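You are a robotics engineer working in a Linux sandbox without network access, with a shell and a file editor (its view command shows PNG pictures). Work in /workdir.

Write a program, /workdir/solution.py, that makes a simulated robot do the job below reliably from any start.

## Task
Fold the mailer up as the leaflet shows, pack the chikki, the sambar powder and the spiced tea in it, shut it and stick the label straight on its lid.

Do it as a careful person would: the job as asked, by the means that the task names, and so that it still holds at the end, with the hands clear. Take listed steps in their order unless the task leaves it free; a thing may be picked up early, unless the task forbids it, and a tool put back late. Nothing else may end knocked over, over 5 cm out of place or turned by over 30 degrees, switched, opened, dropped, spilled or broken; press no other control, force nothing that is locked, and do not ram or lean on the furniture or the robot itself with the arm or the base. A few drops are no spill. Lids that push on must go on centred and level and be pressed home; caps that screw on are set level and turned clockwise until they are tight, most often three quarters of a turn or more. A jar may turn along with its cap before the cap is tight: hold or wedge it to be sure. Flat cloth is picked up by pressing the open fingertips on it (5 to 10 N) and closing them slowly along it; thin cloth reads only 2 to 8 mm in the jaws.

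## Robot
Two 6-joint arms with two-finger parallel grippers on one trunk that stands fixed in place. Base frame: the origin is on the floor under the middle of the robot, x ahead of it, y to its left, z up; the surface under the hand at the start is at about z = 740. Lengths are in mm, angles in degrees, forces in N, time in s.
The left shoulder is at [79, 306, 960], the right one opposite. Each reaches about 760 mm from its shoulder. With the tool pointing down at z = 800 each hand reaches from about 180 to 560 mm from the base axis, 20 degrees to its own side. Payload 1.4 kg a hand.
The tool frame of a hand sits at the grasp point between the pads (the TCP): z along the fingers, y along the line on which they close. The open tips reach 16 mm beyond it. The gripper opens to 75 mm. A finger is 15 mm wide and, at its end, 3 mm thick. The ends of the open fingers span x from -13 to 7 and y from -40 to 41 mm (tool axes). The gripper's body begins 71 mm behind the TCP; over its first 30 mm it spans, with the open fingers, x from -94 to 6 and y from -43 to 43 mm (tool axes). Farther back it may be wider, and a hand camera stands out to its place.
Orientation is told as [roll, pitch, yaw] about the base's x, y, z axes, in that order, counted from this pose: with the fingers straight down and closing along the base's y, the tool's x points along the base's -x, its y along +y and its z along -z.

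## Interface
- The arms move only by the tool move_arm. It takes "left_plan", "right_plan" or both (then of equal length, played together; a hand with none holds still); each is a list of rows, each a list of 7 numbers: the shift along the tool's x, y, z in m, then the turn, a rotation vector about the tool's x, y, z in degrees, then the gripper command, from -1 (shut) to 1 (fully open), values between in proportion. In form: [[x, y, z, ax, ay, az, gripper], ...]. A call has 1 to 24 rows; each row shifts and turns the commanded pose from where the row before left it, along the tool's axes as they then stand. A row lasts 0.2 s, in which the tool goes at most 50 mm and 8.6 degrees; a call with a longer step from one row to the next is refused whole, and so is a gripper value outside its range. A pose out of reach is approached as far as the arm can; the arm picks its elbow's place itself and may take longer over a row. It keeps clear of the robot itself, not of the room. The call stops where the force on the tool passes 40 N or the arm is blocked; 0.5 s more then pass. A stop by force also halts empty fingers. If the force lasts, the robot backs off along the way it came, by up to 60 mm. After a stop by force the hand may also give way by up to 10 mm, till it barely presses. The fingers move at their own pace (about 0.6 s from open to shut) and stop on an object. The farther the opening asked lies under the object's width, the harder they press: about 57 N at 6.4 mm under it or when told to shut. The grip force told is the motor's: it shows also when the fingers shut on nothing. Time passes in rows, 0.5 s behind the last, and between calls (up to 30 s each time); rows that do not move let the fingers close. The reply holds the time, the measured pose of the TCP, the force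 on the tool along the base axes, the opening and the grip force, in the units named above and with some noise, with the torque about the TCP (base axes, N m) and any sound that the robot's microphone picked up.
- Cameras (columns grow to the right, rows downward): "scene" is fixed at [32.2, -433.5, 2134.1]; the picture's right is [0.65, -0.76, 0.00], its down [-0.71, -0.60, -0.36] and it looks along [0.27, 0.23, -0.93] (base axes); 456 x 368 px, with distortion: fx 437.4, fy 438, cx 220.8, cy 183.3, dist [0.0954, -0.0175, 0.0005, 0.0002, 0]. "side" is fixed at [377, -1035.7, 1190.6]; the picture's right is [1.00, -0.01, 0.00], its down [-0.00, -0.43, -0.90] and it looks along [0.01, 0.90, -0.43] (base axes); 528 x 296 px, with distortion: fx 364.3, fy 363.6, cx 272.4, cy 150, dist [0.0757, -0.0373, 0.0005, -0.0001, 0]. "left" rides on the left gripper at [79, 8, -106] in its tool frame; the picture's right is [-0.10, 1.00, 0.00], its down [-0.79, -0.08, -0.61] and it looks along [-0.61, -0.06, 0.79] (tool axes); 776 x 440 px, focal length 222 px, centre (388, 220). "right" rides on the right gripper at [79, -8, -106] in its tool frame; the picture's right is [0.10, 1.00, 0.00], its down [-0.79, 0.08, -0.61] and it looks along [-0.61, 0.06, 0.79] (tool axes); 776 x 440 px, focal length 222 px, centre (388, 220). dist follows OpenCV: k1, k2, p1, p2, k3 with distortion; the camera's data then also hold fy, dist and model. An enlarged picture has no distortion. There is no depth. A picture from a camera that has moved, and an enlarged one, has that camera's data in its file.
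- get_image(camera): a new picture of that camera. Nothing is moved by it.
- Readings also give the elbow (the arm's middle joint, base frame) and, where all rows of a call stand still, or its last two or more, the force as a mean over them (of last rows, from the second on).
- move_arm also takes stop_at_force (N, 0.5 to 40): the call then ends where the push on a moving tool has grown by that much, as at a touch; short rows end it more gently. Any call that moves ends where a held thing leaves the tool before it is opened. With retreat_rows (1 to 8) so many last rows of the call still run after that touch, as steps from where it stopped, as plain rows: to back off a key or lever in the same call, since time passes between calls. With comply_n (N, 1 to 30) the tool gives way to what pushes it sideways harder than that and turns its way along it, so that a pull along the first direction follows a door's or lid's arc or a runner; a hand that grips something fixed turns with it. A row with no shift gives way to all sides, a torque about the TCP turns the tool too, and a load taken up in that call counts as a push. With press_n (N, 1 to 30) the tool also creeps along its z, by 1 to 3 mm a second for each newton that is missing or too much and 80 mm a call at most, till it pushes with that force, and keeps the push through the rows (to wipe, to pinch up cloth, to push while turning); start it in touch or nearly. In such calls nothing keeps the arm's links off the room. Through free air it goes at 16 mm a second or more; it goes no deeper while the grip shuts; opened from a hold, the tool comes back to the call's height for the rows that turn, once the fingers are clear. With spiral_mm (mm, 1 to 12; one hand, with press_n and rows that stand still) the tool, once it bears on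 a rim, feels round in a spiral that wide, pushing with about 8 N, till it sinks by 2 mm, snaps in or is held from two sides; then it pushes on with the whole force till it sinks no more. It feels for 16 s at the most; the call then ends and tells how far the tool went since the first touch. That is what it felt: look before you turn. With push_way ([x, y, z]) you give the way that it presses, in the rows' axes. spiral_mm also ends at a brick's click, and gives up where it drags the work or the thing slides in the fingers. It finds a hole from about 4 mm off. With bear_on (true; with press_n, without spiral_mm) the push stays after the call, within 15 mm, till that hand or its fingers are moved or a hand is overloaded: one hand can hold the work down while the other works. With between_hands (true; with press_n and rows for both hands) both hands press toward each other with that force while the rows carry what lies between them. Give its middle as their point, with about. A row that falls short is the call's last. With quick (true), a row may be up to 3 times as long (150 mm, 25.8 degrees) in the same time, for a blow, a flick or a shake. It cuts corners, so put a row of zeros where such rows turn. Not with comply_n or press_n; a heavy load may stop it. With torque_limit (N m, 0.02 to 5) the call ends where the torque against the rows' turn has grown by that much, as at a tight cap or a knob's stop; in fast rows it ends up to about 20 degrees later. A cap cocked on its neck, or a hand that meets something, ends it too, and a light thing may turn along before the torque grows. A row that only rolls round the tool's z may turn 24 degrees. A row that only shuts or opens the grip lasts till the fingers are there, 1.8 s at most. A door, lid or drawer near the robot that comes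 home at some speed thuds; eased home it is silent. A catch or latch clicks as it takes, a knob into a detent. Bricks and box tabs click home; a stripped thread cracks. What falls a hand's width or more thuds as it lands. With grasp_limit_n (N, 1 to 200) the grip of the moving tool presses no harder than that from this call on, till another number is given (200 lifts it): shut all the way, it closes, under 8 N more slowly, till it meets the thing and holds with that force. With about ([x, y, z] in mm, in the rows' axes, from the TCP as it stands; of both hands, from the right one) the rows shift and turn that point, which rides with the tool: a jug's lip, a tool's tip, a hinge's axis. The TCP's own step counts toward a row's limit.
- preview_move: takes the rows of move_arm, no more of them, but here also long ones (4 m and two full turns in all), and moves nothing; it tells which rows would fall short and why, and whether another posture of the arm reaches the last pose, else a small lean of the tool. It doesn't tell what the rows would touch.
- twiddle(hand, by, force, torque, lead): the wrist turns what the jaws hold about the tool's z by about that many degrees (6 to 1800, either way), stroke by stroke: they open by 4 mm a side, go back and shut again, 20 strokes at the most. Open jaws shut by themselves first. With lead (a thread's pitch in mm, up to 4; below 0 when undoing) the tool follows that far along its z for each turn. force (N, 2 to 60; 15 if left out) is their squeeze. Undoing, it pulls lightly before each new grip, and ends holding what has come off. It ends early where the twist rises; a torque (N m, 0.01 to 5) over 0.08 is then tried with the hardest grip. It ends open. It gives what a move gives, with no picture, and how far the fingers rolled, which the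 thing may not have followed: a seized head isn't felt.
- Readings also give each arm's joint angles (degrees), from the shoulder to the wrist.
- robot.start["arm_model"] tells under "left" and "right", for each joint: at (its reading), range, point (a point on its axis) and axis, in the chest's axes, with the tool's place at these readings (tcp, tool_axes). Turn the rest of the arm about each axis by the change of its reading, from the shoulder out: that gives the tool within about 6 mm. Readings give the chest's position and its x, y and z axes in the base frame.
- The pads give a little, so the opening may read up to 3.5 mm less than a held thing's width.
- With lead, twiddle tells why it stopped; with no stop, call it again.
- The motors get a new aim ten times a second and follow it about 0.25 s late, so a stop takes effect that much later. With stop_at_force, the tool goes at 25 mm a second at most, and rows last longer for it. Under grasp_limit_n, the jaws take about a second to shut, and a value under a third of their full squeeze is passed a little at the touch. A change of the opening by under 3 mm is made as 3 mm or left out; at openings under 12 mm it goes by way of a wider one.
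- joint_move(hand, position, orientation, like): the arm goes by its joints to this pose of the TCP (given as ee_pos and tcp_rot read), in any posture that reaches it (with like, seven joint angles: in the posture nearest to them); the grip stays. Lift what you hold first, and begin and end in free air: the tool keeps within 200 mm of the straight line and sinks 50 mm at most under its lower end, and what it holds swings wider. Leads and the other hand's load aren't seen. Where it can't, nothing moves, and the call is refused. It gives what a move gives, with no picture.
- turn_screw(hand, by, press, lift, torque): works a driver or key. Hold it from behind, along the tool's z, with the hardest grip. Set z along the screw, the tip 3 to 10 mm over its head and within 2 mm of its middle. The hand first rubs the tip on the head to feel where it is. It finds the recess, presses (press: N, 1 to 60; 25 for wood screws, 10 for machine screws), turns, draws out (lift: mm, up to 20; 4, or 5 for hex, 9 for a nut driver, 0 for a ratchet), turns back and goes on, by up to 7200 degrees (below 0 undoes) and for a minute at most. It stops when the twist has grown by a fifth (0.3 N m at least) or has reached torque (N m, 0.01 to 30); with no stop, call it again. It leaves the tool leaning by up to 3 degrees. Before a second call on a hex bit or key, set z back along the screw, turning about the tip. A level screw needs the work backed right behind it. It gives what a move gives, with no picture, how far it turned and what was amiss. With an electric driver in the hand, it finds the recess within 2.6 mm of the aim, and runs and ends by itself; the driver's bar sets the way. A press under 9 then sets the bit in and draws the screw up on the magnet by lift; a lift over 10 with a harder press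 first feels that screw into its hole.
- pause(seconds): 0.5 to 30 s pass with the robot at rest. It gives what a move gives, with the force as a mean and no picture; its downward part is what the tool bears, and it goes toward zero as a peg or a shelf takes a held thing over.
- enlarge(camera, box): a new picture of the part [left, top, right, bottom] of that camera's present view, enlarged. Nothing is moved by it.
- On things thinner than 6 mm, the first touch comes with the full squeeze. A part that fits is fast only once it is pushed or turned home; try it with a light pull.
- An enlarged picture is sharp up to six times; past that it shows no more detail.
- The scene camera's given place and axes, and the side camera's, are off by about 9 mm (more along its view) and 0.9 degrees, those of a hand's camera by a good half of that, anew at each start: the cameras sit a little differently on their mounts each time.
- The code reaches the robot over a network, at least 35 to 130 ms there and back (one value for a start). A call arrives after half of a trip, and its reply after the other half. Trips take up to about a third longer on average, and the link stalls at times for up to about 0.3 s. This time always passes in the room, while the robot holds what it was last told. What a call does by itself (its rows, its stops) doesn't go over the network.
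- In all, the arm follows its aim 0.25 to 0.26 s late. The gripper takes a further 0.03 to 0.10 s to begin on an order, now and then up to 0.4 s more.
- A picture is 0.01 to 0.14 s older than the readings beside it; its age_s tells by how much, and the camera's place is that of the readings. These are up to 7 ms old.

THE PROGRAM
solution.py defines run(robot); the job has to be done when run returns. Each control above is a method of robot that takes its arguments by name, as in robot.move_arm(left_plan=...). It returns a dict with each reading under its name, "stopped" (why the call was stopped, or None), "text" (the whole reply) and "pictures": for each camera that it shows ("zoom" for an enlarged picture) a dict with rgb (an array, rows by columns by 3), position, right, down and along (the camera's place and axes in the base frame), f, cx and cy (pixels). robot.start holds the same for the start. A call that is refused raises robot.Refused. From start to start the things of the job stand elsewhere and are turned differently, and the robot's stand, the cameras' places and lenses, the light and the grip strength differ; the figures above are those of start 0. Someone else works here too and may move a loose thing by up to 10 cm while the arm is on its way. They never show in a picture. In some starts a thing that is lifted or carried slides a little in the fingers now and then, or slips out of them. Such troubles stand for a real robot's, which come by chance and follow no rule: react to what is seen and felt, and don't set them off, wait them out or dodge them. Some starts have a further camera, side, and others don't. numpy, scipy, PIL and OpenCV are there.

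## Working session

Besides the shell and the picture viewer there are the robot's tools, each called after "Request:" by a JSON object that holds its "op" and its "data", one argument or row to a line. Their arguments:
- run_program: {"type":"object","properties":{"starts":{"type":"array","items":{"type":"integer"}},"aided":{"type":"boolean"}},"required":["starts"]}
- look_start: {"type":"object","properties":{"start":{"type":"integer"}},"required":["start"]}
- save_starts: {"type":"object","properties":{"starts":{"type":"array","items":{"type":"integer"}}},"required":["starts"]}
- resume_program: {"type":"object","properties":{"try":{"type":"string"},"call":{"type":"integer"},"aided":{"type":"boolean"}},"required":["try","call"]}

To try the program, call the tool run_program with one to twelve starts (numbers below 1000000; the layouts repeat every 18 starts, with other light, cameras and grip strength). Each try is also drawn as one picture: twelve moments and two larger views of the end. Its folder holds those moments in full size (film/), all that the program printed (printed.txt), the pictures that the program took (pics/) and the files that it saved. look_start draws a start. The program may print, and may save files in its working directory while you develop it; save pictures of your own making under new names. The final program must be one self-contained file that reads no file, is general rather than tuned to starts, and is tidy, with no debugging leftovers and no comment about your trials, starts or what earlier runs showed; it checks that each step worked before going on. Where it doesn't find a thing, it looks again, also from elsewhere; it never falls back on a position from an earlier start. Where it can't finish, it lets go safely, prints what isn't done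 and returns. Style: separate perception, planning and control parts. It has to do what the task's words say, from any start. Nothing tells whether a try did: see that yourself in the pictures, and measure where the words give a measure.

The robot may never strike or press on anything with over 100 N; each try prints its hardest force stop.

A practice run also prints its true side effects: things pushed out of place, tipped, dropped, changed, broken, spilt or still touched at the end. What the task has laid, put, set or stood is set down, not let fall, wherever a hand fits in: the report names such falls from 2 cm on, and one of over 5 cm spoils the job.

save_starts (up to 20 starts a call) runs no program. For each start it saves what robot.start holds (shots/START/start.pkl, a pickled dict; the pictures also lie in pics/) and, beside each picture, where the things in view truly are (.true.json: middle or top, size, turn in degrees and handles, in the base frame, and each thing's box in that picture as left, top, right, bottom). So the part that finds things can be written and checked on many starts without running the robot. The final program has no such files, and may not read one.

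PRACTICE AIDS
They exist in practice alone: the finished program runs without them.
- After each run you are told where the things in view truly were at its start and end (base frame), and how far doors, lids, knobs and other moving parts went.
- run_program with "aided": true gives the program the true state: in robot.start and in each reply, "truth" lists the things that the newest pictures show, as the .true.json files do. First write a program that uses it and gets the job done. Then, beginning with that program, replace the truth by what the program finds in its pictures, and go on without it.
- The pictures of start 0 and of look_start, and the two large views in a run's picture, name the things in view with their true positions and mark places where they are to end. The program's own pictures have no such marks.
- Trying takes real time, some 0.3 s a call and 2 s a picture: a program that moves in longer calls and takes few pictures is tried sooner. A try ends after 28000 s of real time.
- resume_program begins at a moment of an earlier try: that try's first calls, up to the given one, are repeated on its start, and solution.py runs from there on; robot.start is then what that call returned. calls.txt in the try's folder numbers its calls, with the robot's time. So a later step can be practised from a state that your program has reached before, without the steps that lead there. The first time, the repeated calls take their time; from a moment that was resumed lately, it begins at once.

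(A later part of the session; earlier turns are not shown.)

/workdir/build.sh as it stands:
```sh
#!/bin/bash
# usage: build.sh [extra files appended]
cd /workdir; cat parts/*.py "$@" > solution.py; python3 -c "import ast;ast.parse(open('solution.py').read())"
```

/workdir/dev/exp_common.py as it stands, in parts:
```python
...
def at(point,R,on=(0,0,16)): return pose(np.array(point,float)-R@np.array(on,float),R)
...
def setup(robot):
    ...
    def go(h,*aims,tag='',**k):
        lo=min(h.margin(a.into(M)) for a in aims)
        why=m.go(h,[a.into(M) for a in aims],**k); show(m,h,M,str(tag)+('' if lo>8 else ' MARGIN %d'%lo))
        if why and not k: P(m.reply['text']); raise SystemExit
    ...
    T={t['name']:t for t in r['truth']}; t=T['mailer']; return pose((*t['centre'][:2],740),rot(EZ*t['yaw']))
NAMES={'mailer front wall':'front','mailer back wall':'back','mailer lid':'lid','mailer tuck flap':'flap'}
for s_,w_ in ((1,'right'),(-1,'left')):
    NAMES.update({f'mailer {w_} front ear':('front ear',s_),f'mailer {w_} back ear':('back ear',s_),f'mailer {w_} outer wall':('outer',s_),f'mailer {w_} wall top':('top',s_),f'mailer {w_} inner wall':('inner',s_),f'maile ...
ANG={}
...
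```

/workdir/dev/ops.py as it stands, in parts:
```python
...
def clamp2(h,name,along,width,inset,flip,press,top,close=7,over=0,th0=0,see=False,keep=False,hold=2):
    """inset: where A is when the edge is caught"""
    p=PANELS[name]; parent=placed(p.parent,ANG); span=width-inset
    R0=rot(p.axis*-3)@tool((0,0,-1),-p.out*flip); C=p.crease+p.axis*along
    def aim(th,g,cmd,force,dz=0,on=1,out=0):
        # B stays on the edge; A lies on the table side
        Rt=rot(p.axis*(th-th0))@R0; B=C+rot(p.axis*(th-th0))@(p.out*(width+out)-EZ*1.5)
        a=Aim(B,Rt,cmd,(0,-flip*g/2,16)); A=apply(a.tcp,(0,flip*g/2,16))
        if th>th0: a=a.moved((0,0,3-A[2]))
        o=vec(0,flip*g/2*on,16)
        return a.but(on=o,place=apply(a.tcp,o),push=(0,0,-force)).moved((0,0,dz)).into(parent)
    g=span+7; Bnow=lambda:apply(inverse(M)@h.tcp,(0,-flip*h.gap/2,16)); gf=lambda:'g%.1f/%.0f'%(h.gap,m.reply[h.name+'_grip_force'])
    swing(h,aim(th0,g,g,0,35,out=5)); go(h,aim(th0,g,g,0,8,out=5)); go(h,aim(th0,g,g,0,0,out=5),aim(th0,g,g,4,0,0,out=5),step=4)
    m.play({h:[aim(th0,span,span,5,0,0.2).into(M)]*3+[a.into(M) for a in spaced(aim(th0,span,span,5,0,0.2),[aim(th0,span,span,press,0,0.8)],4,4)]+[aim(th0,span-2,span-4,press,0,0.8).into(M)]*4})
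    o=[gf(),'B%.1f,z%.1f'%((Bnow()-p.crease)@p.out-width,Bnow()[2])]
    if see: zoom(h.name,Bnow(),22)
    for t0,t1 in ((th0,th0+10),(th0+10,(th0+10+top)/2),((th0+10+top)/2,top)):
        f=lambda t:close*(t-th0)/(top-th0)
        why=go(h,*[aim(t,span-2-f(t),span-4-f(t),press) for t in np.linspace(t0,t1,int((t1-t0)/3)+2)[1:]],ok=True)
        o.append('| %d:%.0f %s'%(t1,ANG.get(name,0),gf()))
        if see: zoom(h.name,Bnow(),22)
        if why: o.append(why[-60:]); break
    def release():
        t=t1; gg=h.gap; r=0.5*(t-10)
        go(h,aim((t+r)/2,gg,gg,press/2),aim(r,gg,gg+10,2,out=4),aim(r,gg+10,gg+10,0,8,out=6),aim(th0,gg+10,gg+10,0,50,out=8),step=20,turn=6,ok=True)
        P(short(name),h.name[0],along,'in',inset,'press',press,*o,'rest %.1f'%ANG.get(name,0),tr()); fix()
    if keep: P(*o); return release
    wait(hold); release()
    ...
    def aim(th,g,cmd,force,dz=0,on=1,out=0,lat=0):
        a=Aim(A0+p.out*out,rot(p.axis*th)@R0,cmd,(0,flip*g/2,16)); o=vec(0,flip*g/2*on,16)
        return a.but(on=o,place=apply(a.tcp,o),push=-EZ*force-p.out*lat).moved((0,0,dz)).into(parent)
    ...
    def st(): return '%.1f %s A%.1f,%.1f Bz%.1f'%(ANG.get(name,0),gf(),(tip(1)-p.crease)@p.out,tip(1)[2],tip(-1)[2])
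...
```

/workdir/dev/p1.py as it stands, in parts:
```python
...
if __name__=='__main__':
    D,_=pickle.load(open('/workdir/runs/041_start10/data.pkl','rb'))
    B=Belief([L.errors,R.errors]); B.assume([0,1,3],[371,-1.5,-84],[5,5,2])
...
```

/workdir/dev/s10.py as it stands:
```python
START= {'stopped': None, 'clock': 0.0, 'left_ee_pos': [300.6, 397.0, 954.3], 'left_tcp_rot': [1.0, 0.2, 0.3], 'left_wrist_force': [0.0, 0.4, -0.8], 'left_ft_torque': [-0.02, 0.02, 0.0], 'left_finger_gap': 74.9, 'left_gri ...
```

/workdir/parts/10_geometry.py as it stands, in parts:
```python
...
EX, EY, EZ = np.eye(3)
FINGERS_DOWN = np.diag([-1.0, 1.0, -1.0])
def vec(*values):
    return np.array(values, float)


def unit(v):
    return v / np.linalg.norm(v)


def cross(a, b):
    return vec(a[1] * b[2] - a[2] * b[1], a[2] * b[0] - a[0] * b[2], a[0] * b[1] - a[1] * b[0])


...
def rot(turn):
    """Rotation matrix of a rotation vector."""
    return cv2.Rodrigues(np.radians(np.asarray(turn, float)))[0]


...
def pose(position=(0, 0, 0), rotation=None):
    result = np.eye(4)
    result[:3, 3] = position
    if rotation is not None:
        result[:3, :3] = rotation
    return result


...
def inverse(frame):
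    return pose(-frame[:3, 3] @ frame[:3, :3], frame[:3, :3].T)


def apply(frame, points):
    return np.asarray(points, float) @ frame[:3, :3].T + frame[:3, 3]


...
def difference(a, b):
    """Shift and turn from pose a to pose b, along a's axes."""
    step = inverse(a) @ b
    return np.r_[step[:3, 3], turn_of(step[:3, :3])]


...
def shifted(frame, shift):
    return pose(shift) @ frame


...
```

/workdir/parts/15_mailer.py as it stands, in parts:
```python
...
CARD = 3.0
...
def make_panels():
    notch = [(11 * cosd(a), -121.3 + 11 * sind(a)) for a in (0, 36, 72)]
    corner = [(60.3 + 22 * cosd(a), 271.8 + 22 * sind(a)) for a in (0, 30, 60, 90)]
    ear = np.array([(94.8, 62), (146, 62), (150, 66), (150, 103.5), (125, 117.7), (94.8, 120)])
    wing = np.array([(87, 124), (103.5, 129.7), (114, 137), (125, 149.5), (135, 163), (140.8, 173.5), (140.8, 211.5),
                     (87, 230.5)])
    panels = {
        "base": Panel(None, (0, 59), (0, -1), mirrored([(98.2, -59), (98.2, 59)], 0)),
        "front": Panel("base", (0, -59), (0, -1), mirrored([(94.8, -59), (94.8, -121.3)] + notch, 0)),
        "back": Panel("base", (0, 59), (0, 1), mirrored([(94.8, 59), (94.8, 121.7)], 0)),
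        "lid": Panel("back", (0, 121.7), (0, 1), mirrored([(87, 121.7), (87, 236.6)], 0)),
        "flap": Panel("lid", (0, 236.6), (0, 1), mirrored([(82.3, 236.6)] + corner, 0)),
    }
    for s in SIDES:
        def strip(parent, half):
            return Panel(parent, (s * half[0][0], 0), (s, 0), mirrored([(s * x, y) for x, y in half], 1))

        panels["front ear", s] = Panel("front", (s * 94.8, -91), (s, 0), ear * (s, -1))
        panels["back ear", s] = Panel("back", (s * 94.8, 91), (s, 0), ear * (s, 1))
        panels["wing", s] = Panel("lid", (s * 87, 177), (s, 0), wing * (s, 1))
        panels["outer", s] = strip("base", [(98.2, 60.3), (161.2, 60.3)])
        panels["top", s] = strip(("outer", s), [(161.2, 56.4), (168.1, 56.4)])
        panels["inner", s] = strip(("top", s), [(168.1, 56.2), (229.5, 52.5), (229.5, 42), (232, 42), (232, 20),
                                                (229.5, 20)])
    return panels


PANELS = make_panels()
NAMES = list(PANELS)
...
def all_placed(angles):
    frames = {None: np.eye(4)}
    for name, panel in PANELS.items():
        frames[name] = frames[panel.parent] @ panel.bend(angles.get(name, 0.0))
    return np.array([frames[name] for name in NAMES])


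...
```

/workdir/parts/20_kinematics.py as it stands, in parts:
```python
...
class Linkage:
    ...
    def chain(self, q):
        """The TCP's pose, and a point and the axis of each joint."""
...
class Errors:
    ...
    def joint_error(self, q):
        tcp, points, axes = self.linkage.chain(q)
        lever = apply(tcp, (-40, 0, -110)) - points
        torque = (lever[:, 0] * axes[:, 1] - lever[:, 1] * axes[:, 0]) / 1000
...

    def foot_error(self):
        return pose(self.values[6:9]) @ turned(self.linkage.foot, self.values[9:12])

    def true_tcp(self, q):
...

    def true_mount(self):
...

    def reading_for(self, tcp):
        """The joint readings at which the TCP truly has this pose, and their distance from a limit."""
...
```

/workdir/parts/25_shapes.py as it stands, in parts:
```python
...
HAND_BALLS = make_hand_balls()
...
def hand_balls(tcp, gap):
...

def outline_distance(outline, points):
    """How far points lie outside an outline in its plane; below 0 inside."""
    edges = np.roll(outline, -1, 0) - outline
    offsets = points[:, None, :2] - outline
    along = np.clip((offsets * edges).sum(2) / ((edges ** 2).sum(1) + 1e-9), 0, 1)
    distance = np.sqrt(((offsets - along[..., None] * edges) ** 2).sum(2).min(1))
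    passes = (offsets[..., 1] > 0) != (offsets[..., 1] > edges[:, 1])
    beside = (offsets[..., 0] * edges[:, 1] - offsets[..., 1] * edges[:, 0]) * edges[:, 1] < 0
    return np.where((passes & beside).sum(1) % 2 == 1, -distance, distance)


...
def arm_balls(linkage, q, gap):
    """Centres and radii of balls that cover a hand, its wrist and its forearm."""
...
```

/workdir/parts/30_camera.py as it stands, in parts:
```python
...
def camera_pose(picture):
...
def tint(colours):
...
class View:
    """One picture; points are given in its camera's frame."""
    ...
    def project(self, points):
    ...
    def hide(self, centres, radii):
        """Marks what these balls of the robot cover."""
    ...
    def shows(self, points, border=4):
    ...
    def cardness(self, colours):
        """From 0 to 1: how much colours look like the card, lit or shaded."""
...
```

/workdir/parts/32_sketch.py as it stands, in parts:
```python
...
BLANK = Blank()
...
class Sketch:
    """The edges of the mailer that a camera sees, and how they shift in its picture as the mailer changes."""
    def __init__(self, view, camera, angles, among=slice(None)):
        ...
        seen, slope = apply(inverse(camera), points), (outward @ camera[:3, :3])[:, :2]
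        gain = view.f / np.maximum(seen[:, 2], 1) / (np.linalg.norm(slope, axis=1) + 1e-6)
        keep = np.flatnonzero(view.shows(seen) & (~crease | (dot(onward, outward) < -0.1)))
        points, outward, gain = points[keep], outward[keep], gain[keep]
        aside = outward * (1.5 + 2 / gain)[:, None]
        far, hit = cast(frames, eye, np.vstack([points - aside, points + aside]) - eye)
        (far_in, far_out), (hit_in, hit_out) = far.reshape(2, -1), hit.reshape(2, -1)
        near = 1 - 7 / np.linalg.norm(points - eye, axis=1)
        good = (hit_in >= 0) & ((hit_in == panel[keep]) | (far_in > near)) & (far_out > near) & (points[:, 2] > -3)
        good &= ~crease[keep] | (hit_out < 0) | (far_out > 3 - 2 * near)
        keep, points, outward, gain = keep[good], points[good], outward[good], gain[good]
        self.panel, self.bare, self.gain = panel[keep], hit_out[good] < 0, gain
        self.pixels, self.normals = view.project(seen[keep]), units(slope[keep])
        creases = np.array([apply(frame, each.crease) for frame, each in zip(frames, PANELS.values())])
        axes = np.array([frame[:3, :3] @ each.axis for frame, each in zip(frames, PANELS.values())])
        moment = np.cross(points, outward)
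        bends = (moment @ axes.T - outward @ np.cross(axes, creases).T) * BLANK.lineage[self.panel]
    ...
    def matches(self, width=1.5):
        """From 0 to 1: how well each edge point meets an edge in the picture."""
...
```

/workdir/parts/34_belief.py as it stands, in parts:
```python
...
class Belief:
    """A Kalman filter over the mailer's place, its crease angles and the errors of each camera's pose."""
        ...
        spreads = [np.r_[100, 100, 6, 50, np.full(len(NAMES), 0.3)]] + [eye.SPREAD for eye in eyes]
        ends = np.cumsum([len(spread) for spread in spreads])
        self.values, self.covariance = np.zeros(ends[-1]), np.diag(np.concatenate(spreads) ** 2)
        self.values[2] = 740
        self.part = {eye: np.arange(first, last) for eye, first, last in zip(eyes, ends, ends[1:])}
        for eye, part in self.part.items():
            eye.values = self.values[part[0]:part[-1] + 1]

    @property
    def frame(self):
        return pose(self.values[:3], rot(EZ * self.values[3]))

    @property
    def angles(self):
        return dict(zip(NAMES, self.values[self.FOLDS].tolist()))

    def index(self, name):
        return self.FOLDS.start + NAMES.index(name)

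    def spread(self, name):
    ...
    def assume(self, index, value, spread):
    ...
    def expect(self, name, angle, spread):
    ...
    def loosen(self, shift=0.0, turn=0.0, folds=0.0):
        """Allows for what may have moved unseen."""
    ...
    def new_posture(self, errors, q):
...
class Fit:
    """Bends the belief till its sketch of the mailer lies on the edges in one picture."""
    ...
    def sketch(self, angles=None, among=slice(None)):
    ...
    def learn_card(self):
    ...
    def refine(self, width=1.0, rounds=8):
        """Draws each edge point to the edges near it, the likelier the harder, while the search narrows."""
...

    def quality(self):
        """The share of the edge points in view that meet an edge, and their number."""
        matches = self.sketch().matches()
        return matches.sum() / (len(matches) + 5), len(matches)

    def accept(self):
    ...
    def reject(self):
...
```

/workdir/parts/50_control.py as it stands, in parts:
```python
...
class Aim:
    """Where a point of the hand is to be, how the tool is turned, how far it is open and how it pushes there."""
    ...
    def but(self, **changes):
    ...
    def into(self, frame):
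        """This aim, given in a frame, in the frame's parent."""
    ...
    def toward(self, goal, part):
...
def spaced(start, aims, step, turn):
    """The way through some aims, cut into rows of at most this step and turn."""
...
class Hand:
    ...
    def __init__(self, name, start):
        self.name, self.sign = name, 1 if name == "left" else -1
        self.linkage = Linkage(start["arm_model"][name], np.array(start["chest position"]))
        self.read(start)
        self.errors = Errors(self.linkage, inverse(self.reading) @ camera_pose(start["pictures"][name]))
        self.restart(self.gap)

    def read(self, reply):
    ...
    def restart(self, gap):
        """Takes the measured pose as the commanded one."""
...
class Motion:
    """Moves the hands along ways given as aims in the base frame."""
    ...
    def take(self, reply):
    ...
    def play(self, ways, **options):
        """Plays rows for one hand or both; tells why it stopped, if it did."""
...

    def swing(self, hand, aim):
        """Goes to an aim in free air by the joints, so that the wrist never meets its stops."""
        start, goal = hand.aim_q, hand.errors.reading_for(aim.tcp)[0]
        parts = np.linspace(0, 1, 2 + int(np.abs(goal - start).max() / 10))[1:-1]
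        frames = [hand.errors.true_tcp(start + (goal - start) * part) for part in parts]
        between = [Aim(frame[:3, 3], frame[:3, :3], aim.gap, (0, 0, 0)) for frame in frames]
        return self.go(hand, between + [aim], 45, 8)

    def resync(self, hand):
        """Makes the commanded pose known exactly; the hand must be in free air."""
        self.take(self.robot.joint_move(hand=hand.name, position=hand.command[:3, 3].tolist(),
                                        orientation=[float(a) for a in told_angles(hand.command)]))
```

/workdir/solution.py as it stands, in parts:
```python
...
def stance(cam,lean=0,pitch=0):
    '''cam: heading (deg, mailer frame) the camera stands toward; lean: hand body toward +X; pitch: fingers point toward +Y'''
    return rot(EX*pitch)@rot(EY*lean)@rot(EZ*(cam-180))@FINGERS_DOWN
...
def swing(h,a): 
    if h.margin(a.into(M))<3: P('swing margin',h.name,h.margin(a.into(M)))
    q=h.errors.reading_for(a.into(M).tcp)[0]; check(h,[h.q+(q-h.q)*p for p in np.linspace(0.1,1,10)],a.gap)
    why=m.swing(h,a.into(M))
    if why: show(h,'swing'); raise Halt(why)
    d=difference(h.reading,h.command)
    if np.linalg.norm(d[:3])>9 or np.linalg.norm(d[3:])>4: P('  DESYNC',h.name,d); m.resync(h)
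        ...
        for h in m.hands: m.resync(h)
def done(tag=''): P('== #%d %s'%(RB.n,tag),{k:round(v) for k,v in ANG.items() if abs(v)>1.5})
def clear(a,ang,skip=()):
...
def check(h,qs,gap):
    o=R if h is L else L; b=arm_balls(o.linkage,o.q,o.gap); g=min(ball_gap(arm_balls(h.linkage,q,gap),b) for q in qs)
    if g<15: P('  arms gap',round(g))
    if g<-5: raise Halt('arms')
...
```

View /workdir/viz/m.png

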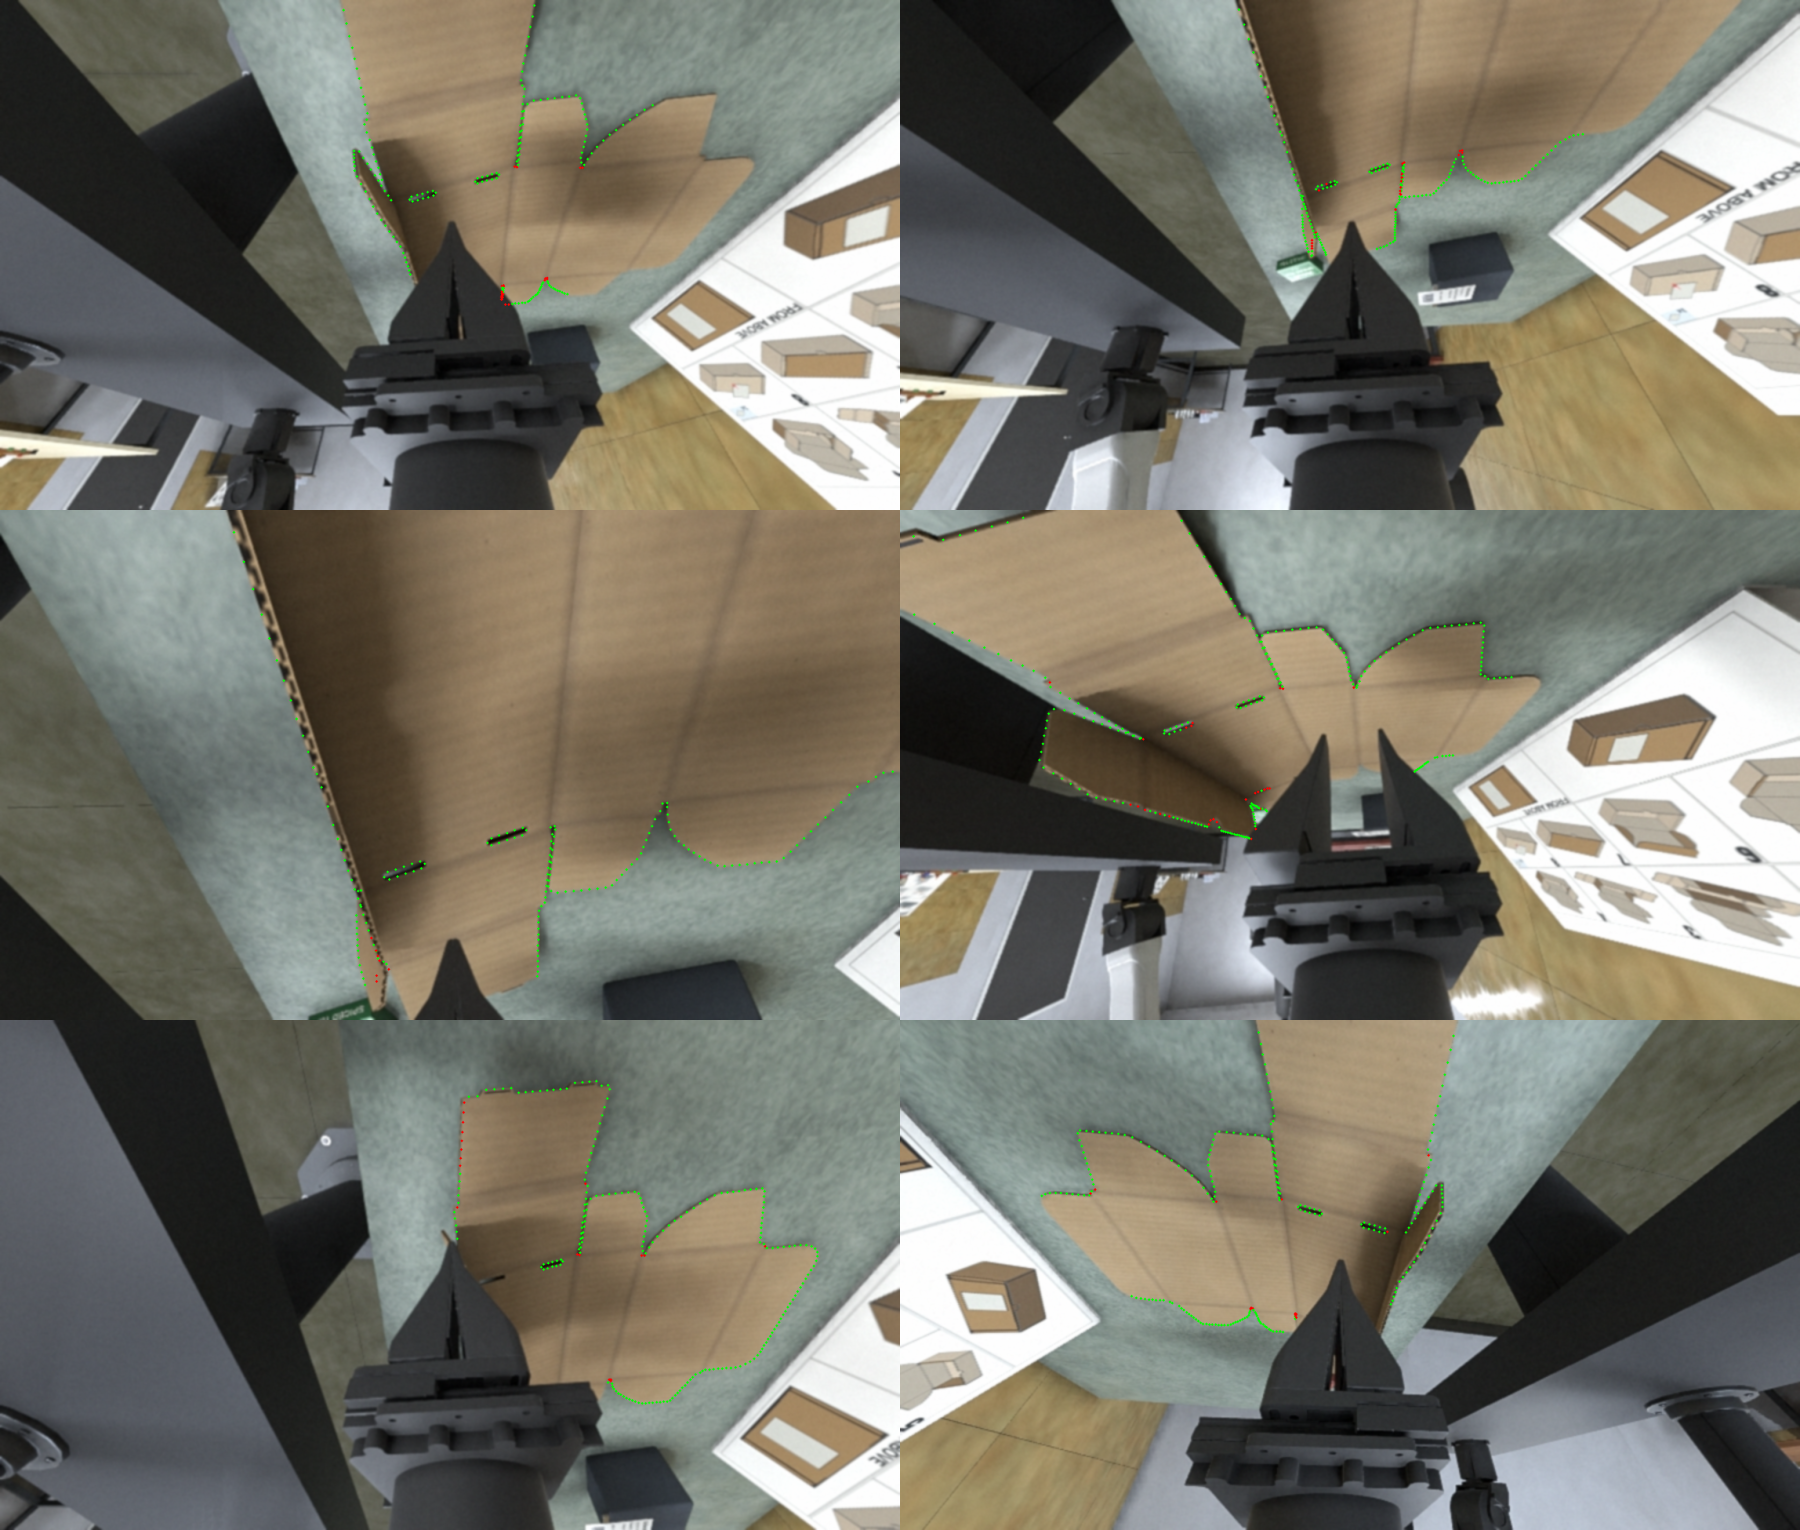

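```bash
cd /workdir && python3 - <<'EOF'
s=open('parts/32_sketch.py').read()
s=s.replace(" & (far_out > near) & (points[:, 2] > -3)"," & (far_out > near)")
open('parts/32_sketch.py','w').write(s)
s=open('parts/25_shapes.py').read()
s=s[:s.index('def outline_distance')]+'''def arm_balls(errors, q, gap):
    """Centres and radii of balls that cover a hand, its wrist and its forearm."""
    tcp, (_, _, elbow, knuckle, wrist, _), axes = errors.linkage.chain(q + errors.joint_error(q))
    centres, radii = hand_balls(tcp, gap)
    links = [wrist + axes[4] * 35, wrist + axes[4] * 65, (wrist + knuckle) / 2 + axes[4] * 45]
    links += [knuckle + (elbow - knuckle) * part for part in (0, 0.15, 0.3, 0.45, 0.6, 0.8, 1)]
    return apply(errors.foot_error(), np.vstack([centres, links])), np.r_[radii, 33, 33, 33, 42, 38, 36, 36, 36, 38, 45]


def ball_gap(a, b):
    """The least room between two sets of balls."""
    squares = (a[0] ** 2).sum(1)[:, None] + (b[0] ** 2).sum(1) - 2 * a[0] @ b[0].T
    return (np.sqrt(np.maximum(squares, 0)) - a[1][:, None] - b[1]).min()

'''
open('parts/25_shapes.py','w').write(s)
s=open('parts/34_belief.py').read()
s=s.replace('''    def quality(self):''','''    def locate(self, yaws, reach):
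        """Moves the believed mailer to where its outline best covers the card-coloured part of the table."""
        belief, cell = self.belief, 6
        frame, camera = belief.frame, self.camera()
        count = int(reach / cell) + 60
        ground = np.mgrid[-count:count + 1, -count:count + 1].transpose(1, 2, 0) * cell + frame[:2, 3]
        seen = apply(inverse(camera), np.dstack([ground, np.full(ground.shape[:2], frame[2, 3])]))
        evidence = (self.view.cardness(self.view.at(self.view.project(seen))) - 0.5) * self.view.shows(seen)
        frames, found = all_placed(belief.angles), []
        for yaw in yaws:
            shadow = np.zeros((121, 121), np.uint8)
            for place, panel in zip(frames, PANELS.values()):
                corners = apply(pose(frame[:3, 3], rot(EZ * yaw)) @ place, np.insert(panel.outline, 2, CARD, 1))
                rays = corners - camera[:3, 3]
                cast_on = camera[:3, 3] + rays * (frame[2, 3] - camera[2, 3]) / np.minimum(rays[:, 2:], -20)
                cv2.fillPoly(shadow, [np.int32((cast_on - frame[:3, 3])[:, 1::-1] / cell + 60.5)], 1)
            pattern = 2 * np.float32(shadow) - cv2.dilate(shadow, np.ones((11, 11)))
            _, score, _, where = cv2.minMaxLoc(cv2.matchTemplate(np.float32(evidence), pattern, cv2.TM_CCORR))
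            found.append((score, *ground[where[1] + 60, where[0] + 60], yaw))
        return max(found)[1:]

    def scan(self, name, candidates):
        """The crease angle among these at which most of the edges that it moves are met."""
        among = BLANK.lineage[BLANK.panel, NAMES.index(name)]
        scores = [(self.sketch({**self.belief.angles, name: angle}, among).matches(2.5) - 0.4).sum()
                  for angle in candidates]
        return candidates[int(np.argmax(scores))], max(scores)

    def quality(self):''')
open('parts/34_belief.py','w').write(s)
s=open('parts/50_control.py').read()
s=s.replace('''    @property
    def tcp(self):
        return self.errors.true_tcp(self.q)
''','''    def rebase(self):
        """Puts the aim where the standing command truly leads, after the errors have been estimated anew."""
        tcp = self.errors.true_tcp(self.aim_q)
        self.aim = self.aim.but(place=apply(tcp, self.aim.on), rotation=tcp[:3, :3])

    @property
    def tcp(self):
        return self.errors.true_tcp(self.q)

    def camera(self):
        return self.tcp @ self.errors.true_mount()

    def balls(self):
        return arm_balls(self.errors, self.q, self.gap)
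''')
s=s[:s.index('    def swing(self')]+'''    def travel(self, hand, postures, aim):
        """Goes through these postures by the joints, so that the wrist never meets its stops, and ends at an aim."""
        frames = [hand.errors.true_tcp(q) for q in joint_way([hand.aim_q] + postures, 10)[:-1]]
        return self.go(hand, [Aim(frame[:3, 3], frame[:3, :3], aim.gap, (0, 0, 0)) for frame in frames] + [aim], 45, 8)

'''+s[s.index('    def resync'):]
open('parts/50_control.py','w').write(s)
EOF
cat > parts/40_room.py <<'EOF'

# ============================================================================
# Planning: free room and routes through it
# ============================================================================

def outline_maps():
    """For each panel, how far each point of the flat blank's plane lies outside it."""
    coarse = BLANK.map[2::4, 2::4]
    return np.array([cv2.distanceTransform(np.pad(np.uint8(coarse != index), 60, constant_values=1), cv2.DIST_L2, 5)
                     for index in range(len(NAMES))])


OUTLINE_MAPS = outline_maps()


class Block:
    """An upright box that stands on the table."""

    def __init__(self, frame, size):
        """frame: at the middle of its foot."""
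        self.frame, self.size = frame, np.array(size, float)

    def distance(self, points):
        local = apply(inverse(self.frame), points) - EZ * self.size[2] / 2
        beyond = np.abs(local) - self.size / 2
        return np.linalg.norm(np.maximum(beyond, 0), axis=-1) + np.minimum(beyond.max(-1), 0)


ROBOT_BODY = [Block(pose((0, 0, 0)), (290, 800, 870)), Block(pose((0, 0, 0)), (90, 90, 2000))]


class Room:
    """What an arm must keep clear of."""

    def __init__(self, frame, angles, blocks=(), other_arm=None, touched=()):
        self.table, self.blocks, self.other_arm = frame[2, 3], list(blocks), other_arm
        self.panels = np.array([index for index, name in enumerate(NAMES) if name not in touched])
        self.frames = frame @ all_placed(angles)[self.panels]

    def card_distances(self, points):
        """The distance of each point from each panel."""
        flat = (points - self.frames[:, None, :3, 3]) @ self.frames[:, :3, :3]
        cell = (flat[..., :2] - BLANK.CORNER + 60).clip(0, vec(*OUTLINE_MAPS.shape[:0:-1]) - 1).astype(int)
        return np.hypot(OUTLINE_MAPS[self.panels[:, None], cell[..., 1], cell[..., 0]], flat[..., 2] - CARD / 2) - CARD / 2

    def gaps(self, balls, working=0.0):
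        """The room left to each kind of obstacle; so many mm of the fingers' ends may touch card and table."""
        centres, radii = balls
        free = np.r_[HAND_BALLS[:, 2] < 16 - working, np.ones(len(radii) - len(HAND_BALLS), bool)]
        card = (self.card_distances(centres[free]) - radii[free]).min(1)
        found = {NAMES[self.panels[card.argmin()]]: card.min(), "table": (centres[:, 2] - radii)[free].min() - self.table,
                 "robot": min((block.distance(centres) - radii)[:-4].min() for block in ROBOT_BODY) - 10}
        if self.blocks:
            found["things"] = min((block.distance(centres) - radii).min() for block in self.blocks)
        if self.other_arm is not None:
            found["other arm"] = ball_gap(balls, self.other_arm) - 5
        return found

    def gap(self, balls, working=0.0):
        return min(self.gaps(balls, working).values())


def joint_way(postures, step):
    """The way through some postures, without the first, cut into steps."""
    way = []
    for a, b in zip(postures, postures[1:]):
        count = 1 + int((np.abs(b - a) * (1.5, 1.5, 1.5, 1, 1, 0.7)).max() / step)
        way += [a + (b - a) * (i + 1) / count for i in range(count)]
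    return way


def route(room, errors, start, goal, gap, wanted=22):
    """Postures that lead from one to another with room to spare, or with the most that was found; and that room."""
    def tightest(postures, floor):
        least = wanted
        way = joint_way(postures, 3.5)
        for index in np.argsort((np.arange(len(way)) * 0.618) % 1):
            balls = arm_balls(errors, way[index], gap)
            allowed = min(max(np.linalg.norm(balls[0] - end[0], axis=1).mean(), 0) * 0.25 + spare
                          for end, spare in zip(ends, spares))
            least = min(least, room.gap(balls) + max(wanted - allowed, 0))
            if least <= floor:
                break
        return least

    def raised(q, back, up):
        tcp = errors.true_tcp(q)
        posture, margin = errors.reading_for(shifted(tcp, EZ * up - tcp[:3, 2] * back))
        return posture if margin > 0 else q

    ends = [arm_balls(errors, q, gap) for q in (start, goal)]
    spares = [room.gap(end) - 1 for end in ends]
    chance, limits = np.random.default_rng(0), errors.linkage.LIMITS
    ways = [[]] + [[raised(start, a, b), raised(goal, a, b)] for a, b in
                   ((40, 0), (0, 40), (50, 50), (100, 0), (0, 110), (80, 110), (0, 200))]
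    for _ in range(150):
        first, last = (raised(q, chance.uniform(0, 110), chance.uniform(0, 120)) for q in (start, goal))
        middle = (first + last) / 2 + chance.normal(size=6) * (20, 15, 15, 25, 25, 25)
        ways.append([first, middle.clip(limits[:, 0] + 5, limits[:, 1] - 5), last])
    best, most = [], -np.inf
    for way in ways:
        least = tightest([start] + way + [goal], most)
        if least > most:
            best, most = way, least
        if most >= wanted - 3:
            break
    return best + [goal], most

EOF
cat > dev/h.py <<'EOF'
import pickle
np.set_printoptions(precision=1,suppress=True,linewidth=200)
LOGF=open('log.txt','w')
def P(*a): print(*a,file=LOGF,flush=True)
def tool(z,y):
    z=unit(np.array(z,float)); y=np.array(y,float); y=unit(y-z*(y@z)); return np.stack([cross(y,z),y,z],1)
def stance(cam,lean=0,pitch=0):
    '''cam: heading (deg, mailer frame) the camera stands toward; lean: hand body toward +X; pitch: fingers point toward +Y'''
    return rot(EX*pitch)@rot(EY*lean)@rot(EZ*(cam-180))@FINGERS_DOWN
TNAMES={'mailer front wall':'front','mailer back wall':'back','mailer lid':'lid','mailer tuck flap':'flap'}
for s_,w_ in ((1,'right'),(-1,'left')):
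    TNAMES.update({f'mailer {w_} front ear':('front ear',s_),f'mailer {w_} back ear':('back ear',s_),f'mailer {w_} outer wall':('outer',s_),f'mailer {w_} wall top':('top',s_),f'mailer {w_} inner wall':('inner',s_),f'mailer {w_} lid wing':('wing',s_),f'mailer {w_} wing':('wing',s_)})
def short(k): return k if isinstance(k,str) else ''.join(w[0] for w in k[0].split())+'+-'[k[1]<0]
class Count:
    def __init__(s,robot,n): s.r,s.n,s.start,s.Refused=robot,n,robot.start,robot.Refused
    def __getattr__(s,k):
        def f(**a):
            s.n+=1; r=getattr(s.r,k)(**a); s.last=r; upd(r); return r
        return f
TANG={}; ANG={}; M=np.eye(4); TRUE={}; BLOCKS=[]; DATA=[]; SHOTS=[0]
def upd(r):
    for t in r.get('truth',[]):
        TRUE[t['name']]=t
        if t['name'] in TNAMES and 'now' in t: TANG[TNAMES[t['name']]]=t['now']
def fix(): M[:]=B.frame; ANG.update(B.angles)
def tr():
    t=TRUE.get('mailer'); seen=[TNAMES.get(x['name']) for x in RB.last.get('truth',[])]
    return ('T%s y%s t%s '%([int(c) for c in t['centre']],t['yaw'],t['tilt']) if t else '')+' '.join('%s=%d'%(short(k),round(v)) for k,v in TANG.items() if abs(v)>1.5 and k in seen)
def est(): return 'E%s '%B.values[:4]+' '.join('%s=%d'%(short(k),round(v)) for k,v in B.angles.items() if abs(v)>1.5)
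def show(h,tag=''):
    Mi=inverse(M); a=h.aim; P('#%d'%RB.n,tag,h.name[0],'aim',apply(Mi,a.place),'is',apply(Mi@h.tcp,a.on),'F',h.force@M[:3,:3],'o%.0f'%np.linalg.norm(other(h).force),'g%.1f/%.0f'%(h.gap,m.reply[h.name+'_grip_force']),(m.reply['stopped'] or '')[:90],*[l[:200] for l in m.reply['text'].split('\n') if any(w in l for w in ('sound','hear','short','clear','reach'))],tr())
def other(h): return R if h is L else L
def room(h,ang=None,touched=(),arm=True): return Room(M,ang or ANG,BLOCKS,other(h).balls() if arm else None,touched)
def balls(h,a): return arm_balls(h.errors,h.errors.reading_for(a.into(M).tcp)[0],a.gap)
def score(h,a,ang=None,touched=(),working=28,arm=True):
    d=room(h,ang,touched,arm).gaps(balls(h,a),working); d['reach']=h.margin(a.into(M)); n=min(d,key=d.get); return round(d[n]),short(n)
def go(h,*aims,tag=None,ok=False,**k):
    lo=min(h.margin(a.into(M)) for a in aims); g=min(ball_gap(balls(h,a),other(h).balls()) for a in aims)
    if g<12: P('  arms gap',round(g))
    if g<-5: raise Halt('arms')
    why=m.go(h,[a.into(M) for a in aims],**k)
    if tag is not None or why or lo<4: show(h,str(tag)+('' if lo>4 else ' MARGIN %d'%lo))
    if why and not ok: raise Halt(why)
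    return why
class Halt(Exception): pass
def park(h,z=130,x=230,y=-10):
    s=-h.sign; swing(h,Aim((s*x,y,z),stance(90-90*s,s*15),h.aim.gap))
def run(robot):
    try: main(robot)
    except Halt as e: P('HALT',e)
    pickle.dump(DATA,open('data.pkl','wb'))
def both(la,ra,step=20,turn=5,tag=None,**k):
    lw,rw=[],[]; l0,r0=L.aim,R.aim
    for a,b in zip(la,ra):
        a,b=a.into(M),b.into(M); n=max(len(spaced(l0,[a],step,turn)),len(spaced(r0,[b],step,turn)))
        lw+=[l0.toward(a,(i+1)/n) for i in range(n)]; rw+=[r0.toward(b,(i+1)/n) for i in range(n)]; l0,r0=a,b
    why=m.play({L:lw,R:rw},**k)
    if tag is not None or why: show(L,tag); show(R,tag)
    return why
def swing(h,a,touched=()):
    q,mar=h.errors.reading_for(a.into(M).tcp)
    if mar<3: P('swing margin',h.name,round(mar),q)
    way,least=route(room(h,touched=touched),h.errors,h.aim_q,q,a.gap)
    if least<15: P('  route room',round(least),len(way),score(h,a,working=0))
    why=m.travel(h,way,a.into(M))
    if why: show(h,'swing'); raise Halt(why)
    d=difference(h.reading,h.command)
    if np.linalg.norm(d[:3])>9 or np.linalg.norm(d[3:])>4: P('  DESYNC',h.name,d); m.resync(h)
def here(h): return h.aim.into(inverse(M))
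def wait(s,tag=None):
    m.take(RB.pause(seconds=s))
    if tag is not None: P('#%d'%RB.n,tag,tr())
def pic(c): RB.get_image(camera=c); P('#%d'%RB.n,'pic',c,tr())
def zoom(c,p,half=60):
    if c in('left','right'): C=(L if c=='left' else R).camera(); f,cx,cy=222,388,220
    else: p0=START['pictures'][c]; C=camera_pose(p0); f,cx,cy=p0['f'],p0['cx'],p0['cy']
    d=apply(inverse(C)@M,p); u,v=cx+f*d[0]/d[2],cy+f*d[1]/d[2]
    return RB.enlarge(camera=c,box=[int(u-half),int(v-half*.6),int(u+half),int(v+half*.6)])
def view_of(h,picture):
    view=View(picture); C=inverse(h.camera())
    for o in m.hands: c,r=o.balls(); view.hide(apply(C,c),r)
    return view
def draw(view,sk,txt=''):
    im=np.clip(view.rgb,0,255).astype(np.uint8).copy(); mt=sk.matches()
    for p,q in zip(sk.pixels,mt): cv2.circle(im,(int(p[0]*4),int(p[1]*4)),4,(0,255,0) if q>.4 else (255,0,0),-1,shift=2)
    cv2.putText(im,txt,(5,430),0,0.6,(255,255,0),2); return im
def look(h,tag='',scans={},quiet=False,need=0.5):
    picture=RB.get_image(camera=h.name)['pictures'][h.name]
    DATA.append(dict(n=RB.n,cam=h.name,pic=picture,reply={k:v for k,v in m.reply.items() if k!='pictures'},truth=dict(TRUE),ang=dict(TANG),state=state(),command=h.command))
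    B.new_posture(h.errors,h.q); B.loosen(0.2,0.05,0.3); view=view_of(h,picture); t0=apply(inverse(B.frame)@h.tcp,(0,0,16))
    f=Fit(B,view,h.errors,h.camera); f.learn_card()
    for name,c in scans.items():
        a,sc=f.scan(name,c); B.expect(name,a,4); f=Fit(B,view,h.errors,h.camera)
    f.refine(); q=f.quality(); cv2.imwrite('look_%03d.png'%RB.n,draw(view,f.sketch(),'%d %s %s %.2f'%(RB.n,h.name,tag,q[0]))[...,::-1])
    if q[0]>need: f.accept()
    else: f.reject()
    for o in m.hands: o.rebase()
    fix()
    if not quiet or q[0]<0.7: P('#%d'%RB.n,'look',tag,h.name[0],'q%.2f/%d'%q,'d',apply(inverse(B.frame)@h.tcp,(0,0,16))-t0,est(),tr())
    return q[0]
def state(): return dict(values=B.values.copy(),cov=B.covariance.copy(),postures=[h.errors.posture for h in m.hands],true=dict(TRUE))
def done(tag=''):
    pickle.dump(state(),open('state_%d.pkl'%RB.n,'wb')); P('== #%d %s'%(RB.n,tag),est())
def setup(start):
    global m,L,R,B
    m=Motion(type('S',(),{'start':start})); L,R=m.hands; B=Belief([L.errors,R.errors])
def restore(st):
    B.values[:]=st['values']; B.covariance[:]=st['cov']; L.errors.posture,R.errors.posture=st['postures']; TRUE.update(st['true']); fix(); blocks()
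def blocks():
    BLOCKS[:]=[Block(pose((*t['centre'][:2],740),rot(EZ*t['yaw'])),t['size']) for n,t in TRUE.items() if n in('chikki','sambar powder','spiced tea','label feeder')]
def begin(robot,free=True):
    global RB,START
    n=0
    if 'STATE' in globals():
        import base64; n,st,START=pickle.loads(base64.b64decode(STATE))
    else: START=robot.start
    RB=Count(robot,n); RB.last=robot.start; setup(START); m.robot=RB; upd(robot.start); blocks()
    m.take(robot.start if 'left_ee_pos' in robot.start else RB.pause(seconds=0.5))
    if n: restore(st)
    for h in m.hands: h.restart(h.gap if h.gap>1 else 0)
    if n and free:
        for h in m.hands: m.resync(h)
def survey():
    B.assume([0,1,3],[400,40,-90],[300,300,90]); fix()
    ways={h:spaced(h.aim,[Aim((310,h.sign*150,990),FINGERS_DOWN,75)],40,6) for h in m.hands}; m.play(ways)
    for h in m.hands:
        p=RB.get_image(camera=h.name)['pictures'][h.name]; view=view_of(h,p); B.new_posture(h.errors,h.q)
        g=np.mgrid[300:600:8,-450:450:8,740:741].reshape(3,-1).T; seen=apply(inverse(h.camera()),g); c=view.at(view.project(seen[view.shows(seen)]))
        t=tint(c)@unit(TINT_OVER_TABLE); table=np.median(c[(t>np.percentile(t,10))&(t<np.percentile(t,45))],0); view.card=table*np.exp([0.3,0.08,-0.11])
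        if h is L:
            x=Fit(B,view,h.errors,h.camera).locate(np.arange(-180,180,4),350); B.assume([0,1,3],x,[30,30,5]); P('located',x)
            v0=B.values.copy(); f=Fit(B,view,h.errors,h.camera); f.learn_card(); f.refine(0.4,10)
        else:
            f=Fit(B,view,h.errors,h.camera); f.learn_card(); f.refine(1,12)
        q=f.quality(); P('survey',q,est(),tr()); f.accept(); cv2.imwrite('look_%03d.png'%RB.n,draw(view,f.sketch())[...,::-1])
        DATA.append(dict(n=RB.n,cam=h.name,pic=p,reply={k:v for k,v in m.reply.items() if k!='pictures'},truth=dict(TRUE),ang=dict(TANG),state=state(),command=h.command))
    for h in m.hands: h.rebase()
    fix(); blocks()
EOF
cat > dev/e2.py <<'EOF'
def main(robot):
    begin(robot); survey(); rng=np.random.default_rng(1)
    for h in (L,R):
        s=-h.sign
        m.go(other(h),[Aim((300,-h.sign*420,950),FINGERS_DOWN,75)])
        swing(h,Aim((0,0,60),rot(EZ*-B.values[3])@FINGERS_DOWN,75)); look(h); RB.enlarge(camera=h.name,box=[298,144,478,246])
        k=0
        while k<36:
            a=Aim((rng.uniform(-150,150),rng.uniform(-90,200),rng.uniform(40,130)),rot([*rng.normal(size=2)*32,0])@rot(EZ*rng.uniform(-180,180))@FINGERS_DOWN,rng.choice([0,75]))
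            if score(h,a,working=0)[0]<20: continue
            v=View(DATA[0]['pic']); C=a.tcp@h.errors.mount; c,r=hand_balls(a.tcp,a.gap); v.hide(apply(inverse(C),c),r)
            if len(Sketch(v,C,ANG).pixels)<170: continue
            k+=1; swing(h,a); look(h,quiet=k%4>0)
        swing(h,Aim((300,h.sign*300,950),FINGERS_DOWN,75).into(inverse(M)))
    done()
EOF
cat > dev/last.sh <<'EOF'
#!/bin/bash
# show log and montage of the last run: last.sh [cols] [width] [sed range] [run]
cd /workdir; d=$(ls -d runs/${4}* | tail -1); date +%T; cut -c1-${W:-330} $d/log.txt; tail -4 $d/printed.txt | cut -c1-300
f=$( (ls $d/look_*.png; ls $d/pics/*.png | grep -v -e /000_ -e _left -e _right) 2>/dev/null | sed -n "${3:-1,\$p}"); [ -n "$f" ] && python3 dev/viz.py viz/m.png ${1:-3} ${2:-480} $f; true
EOF
./build.sh dev/h.py dev/e2.py
```

```text
(no output)
```

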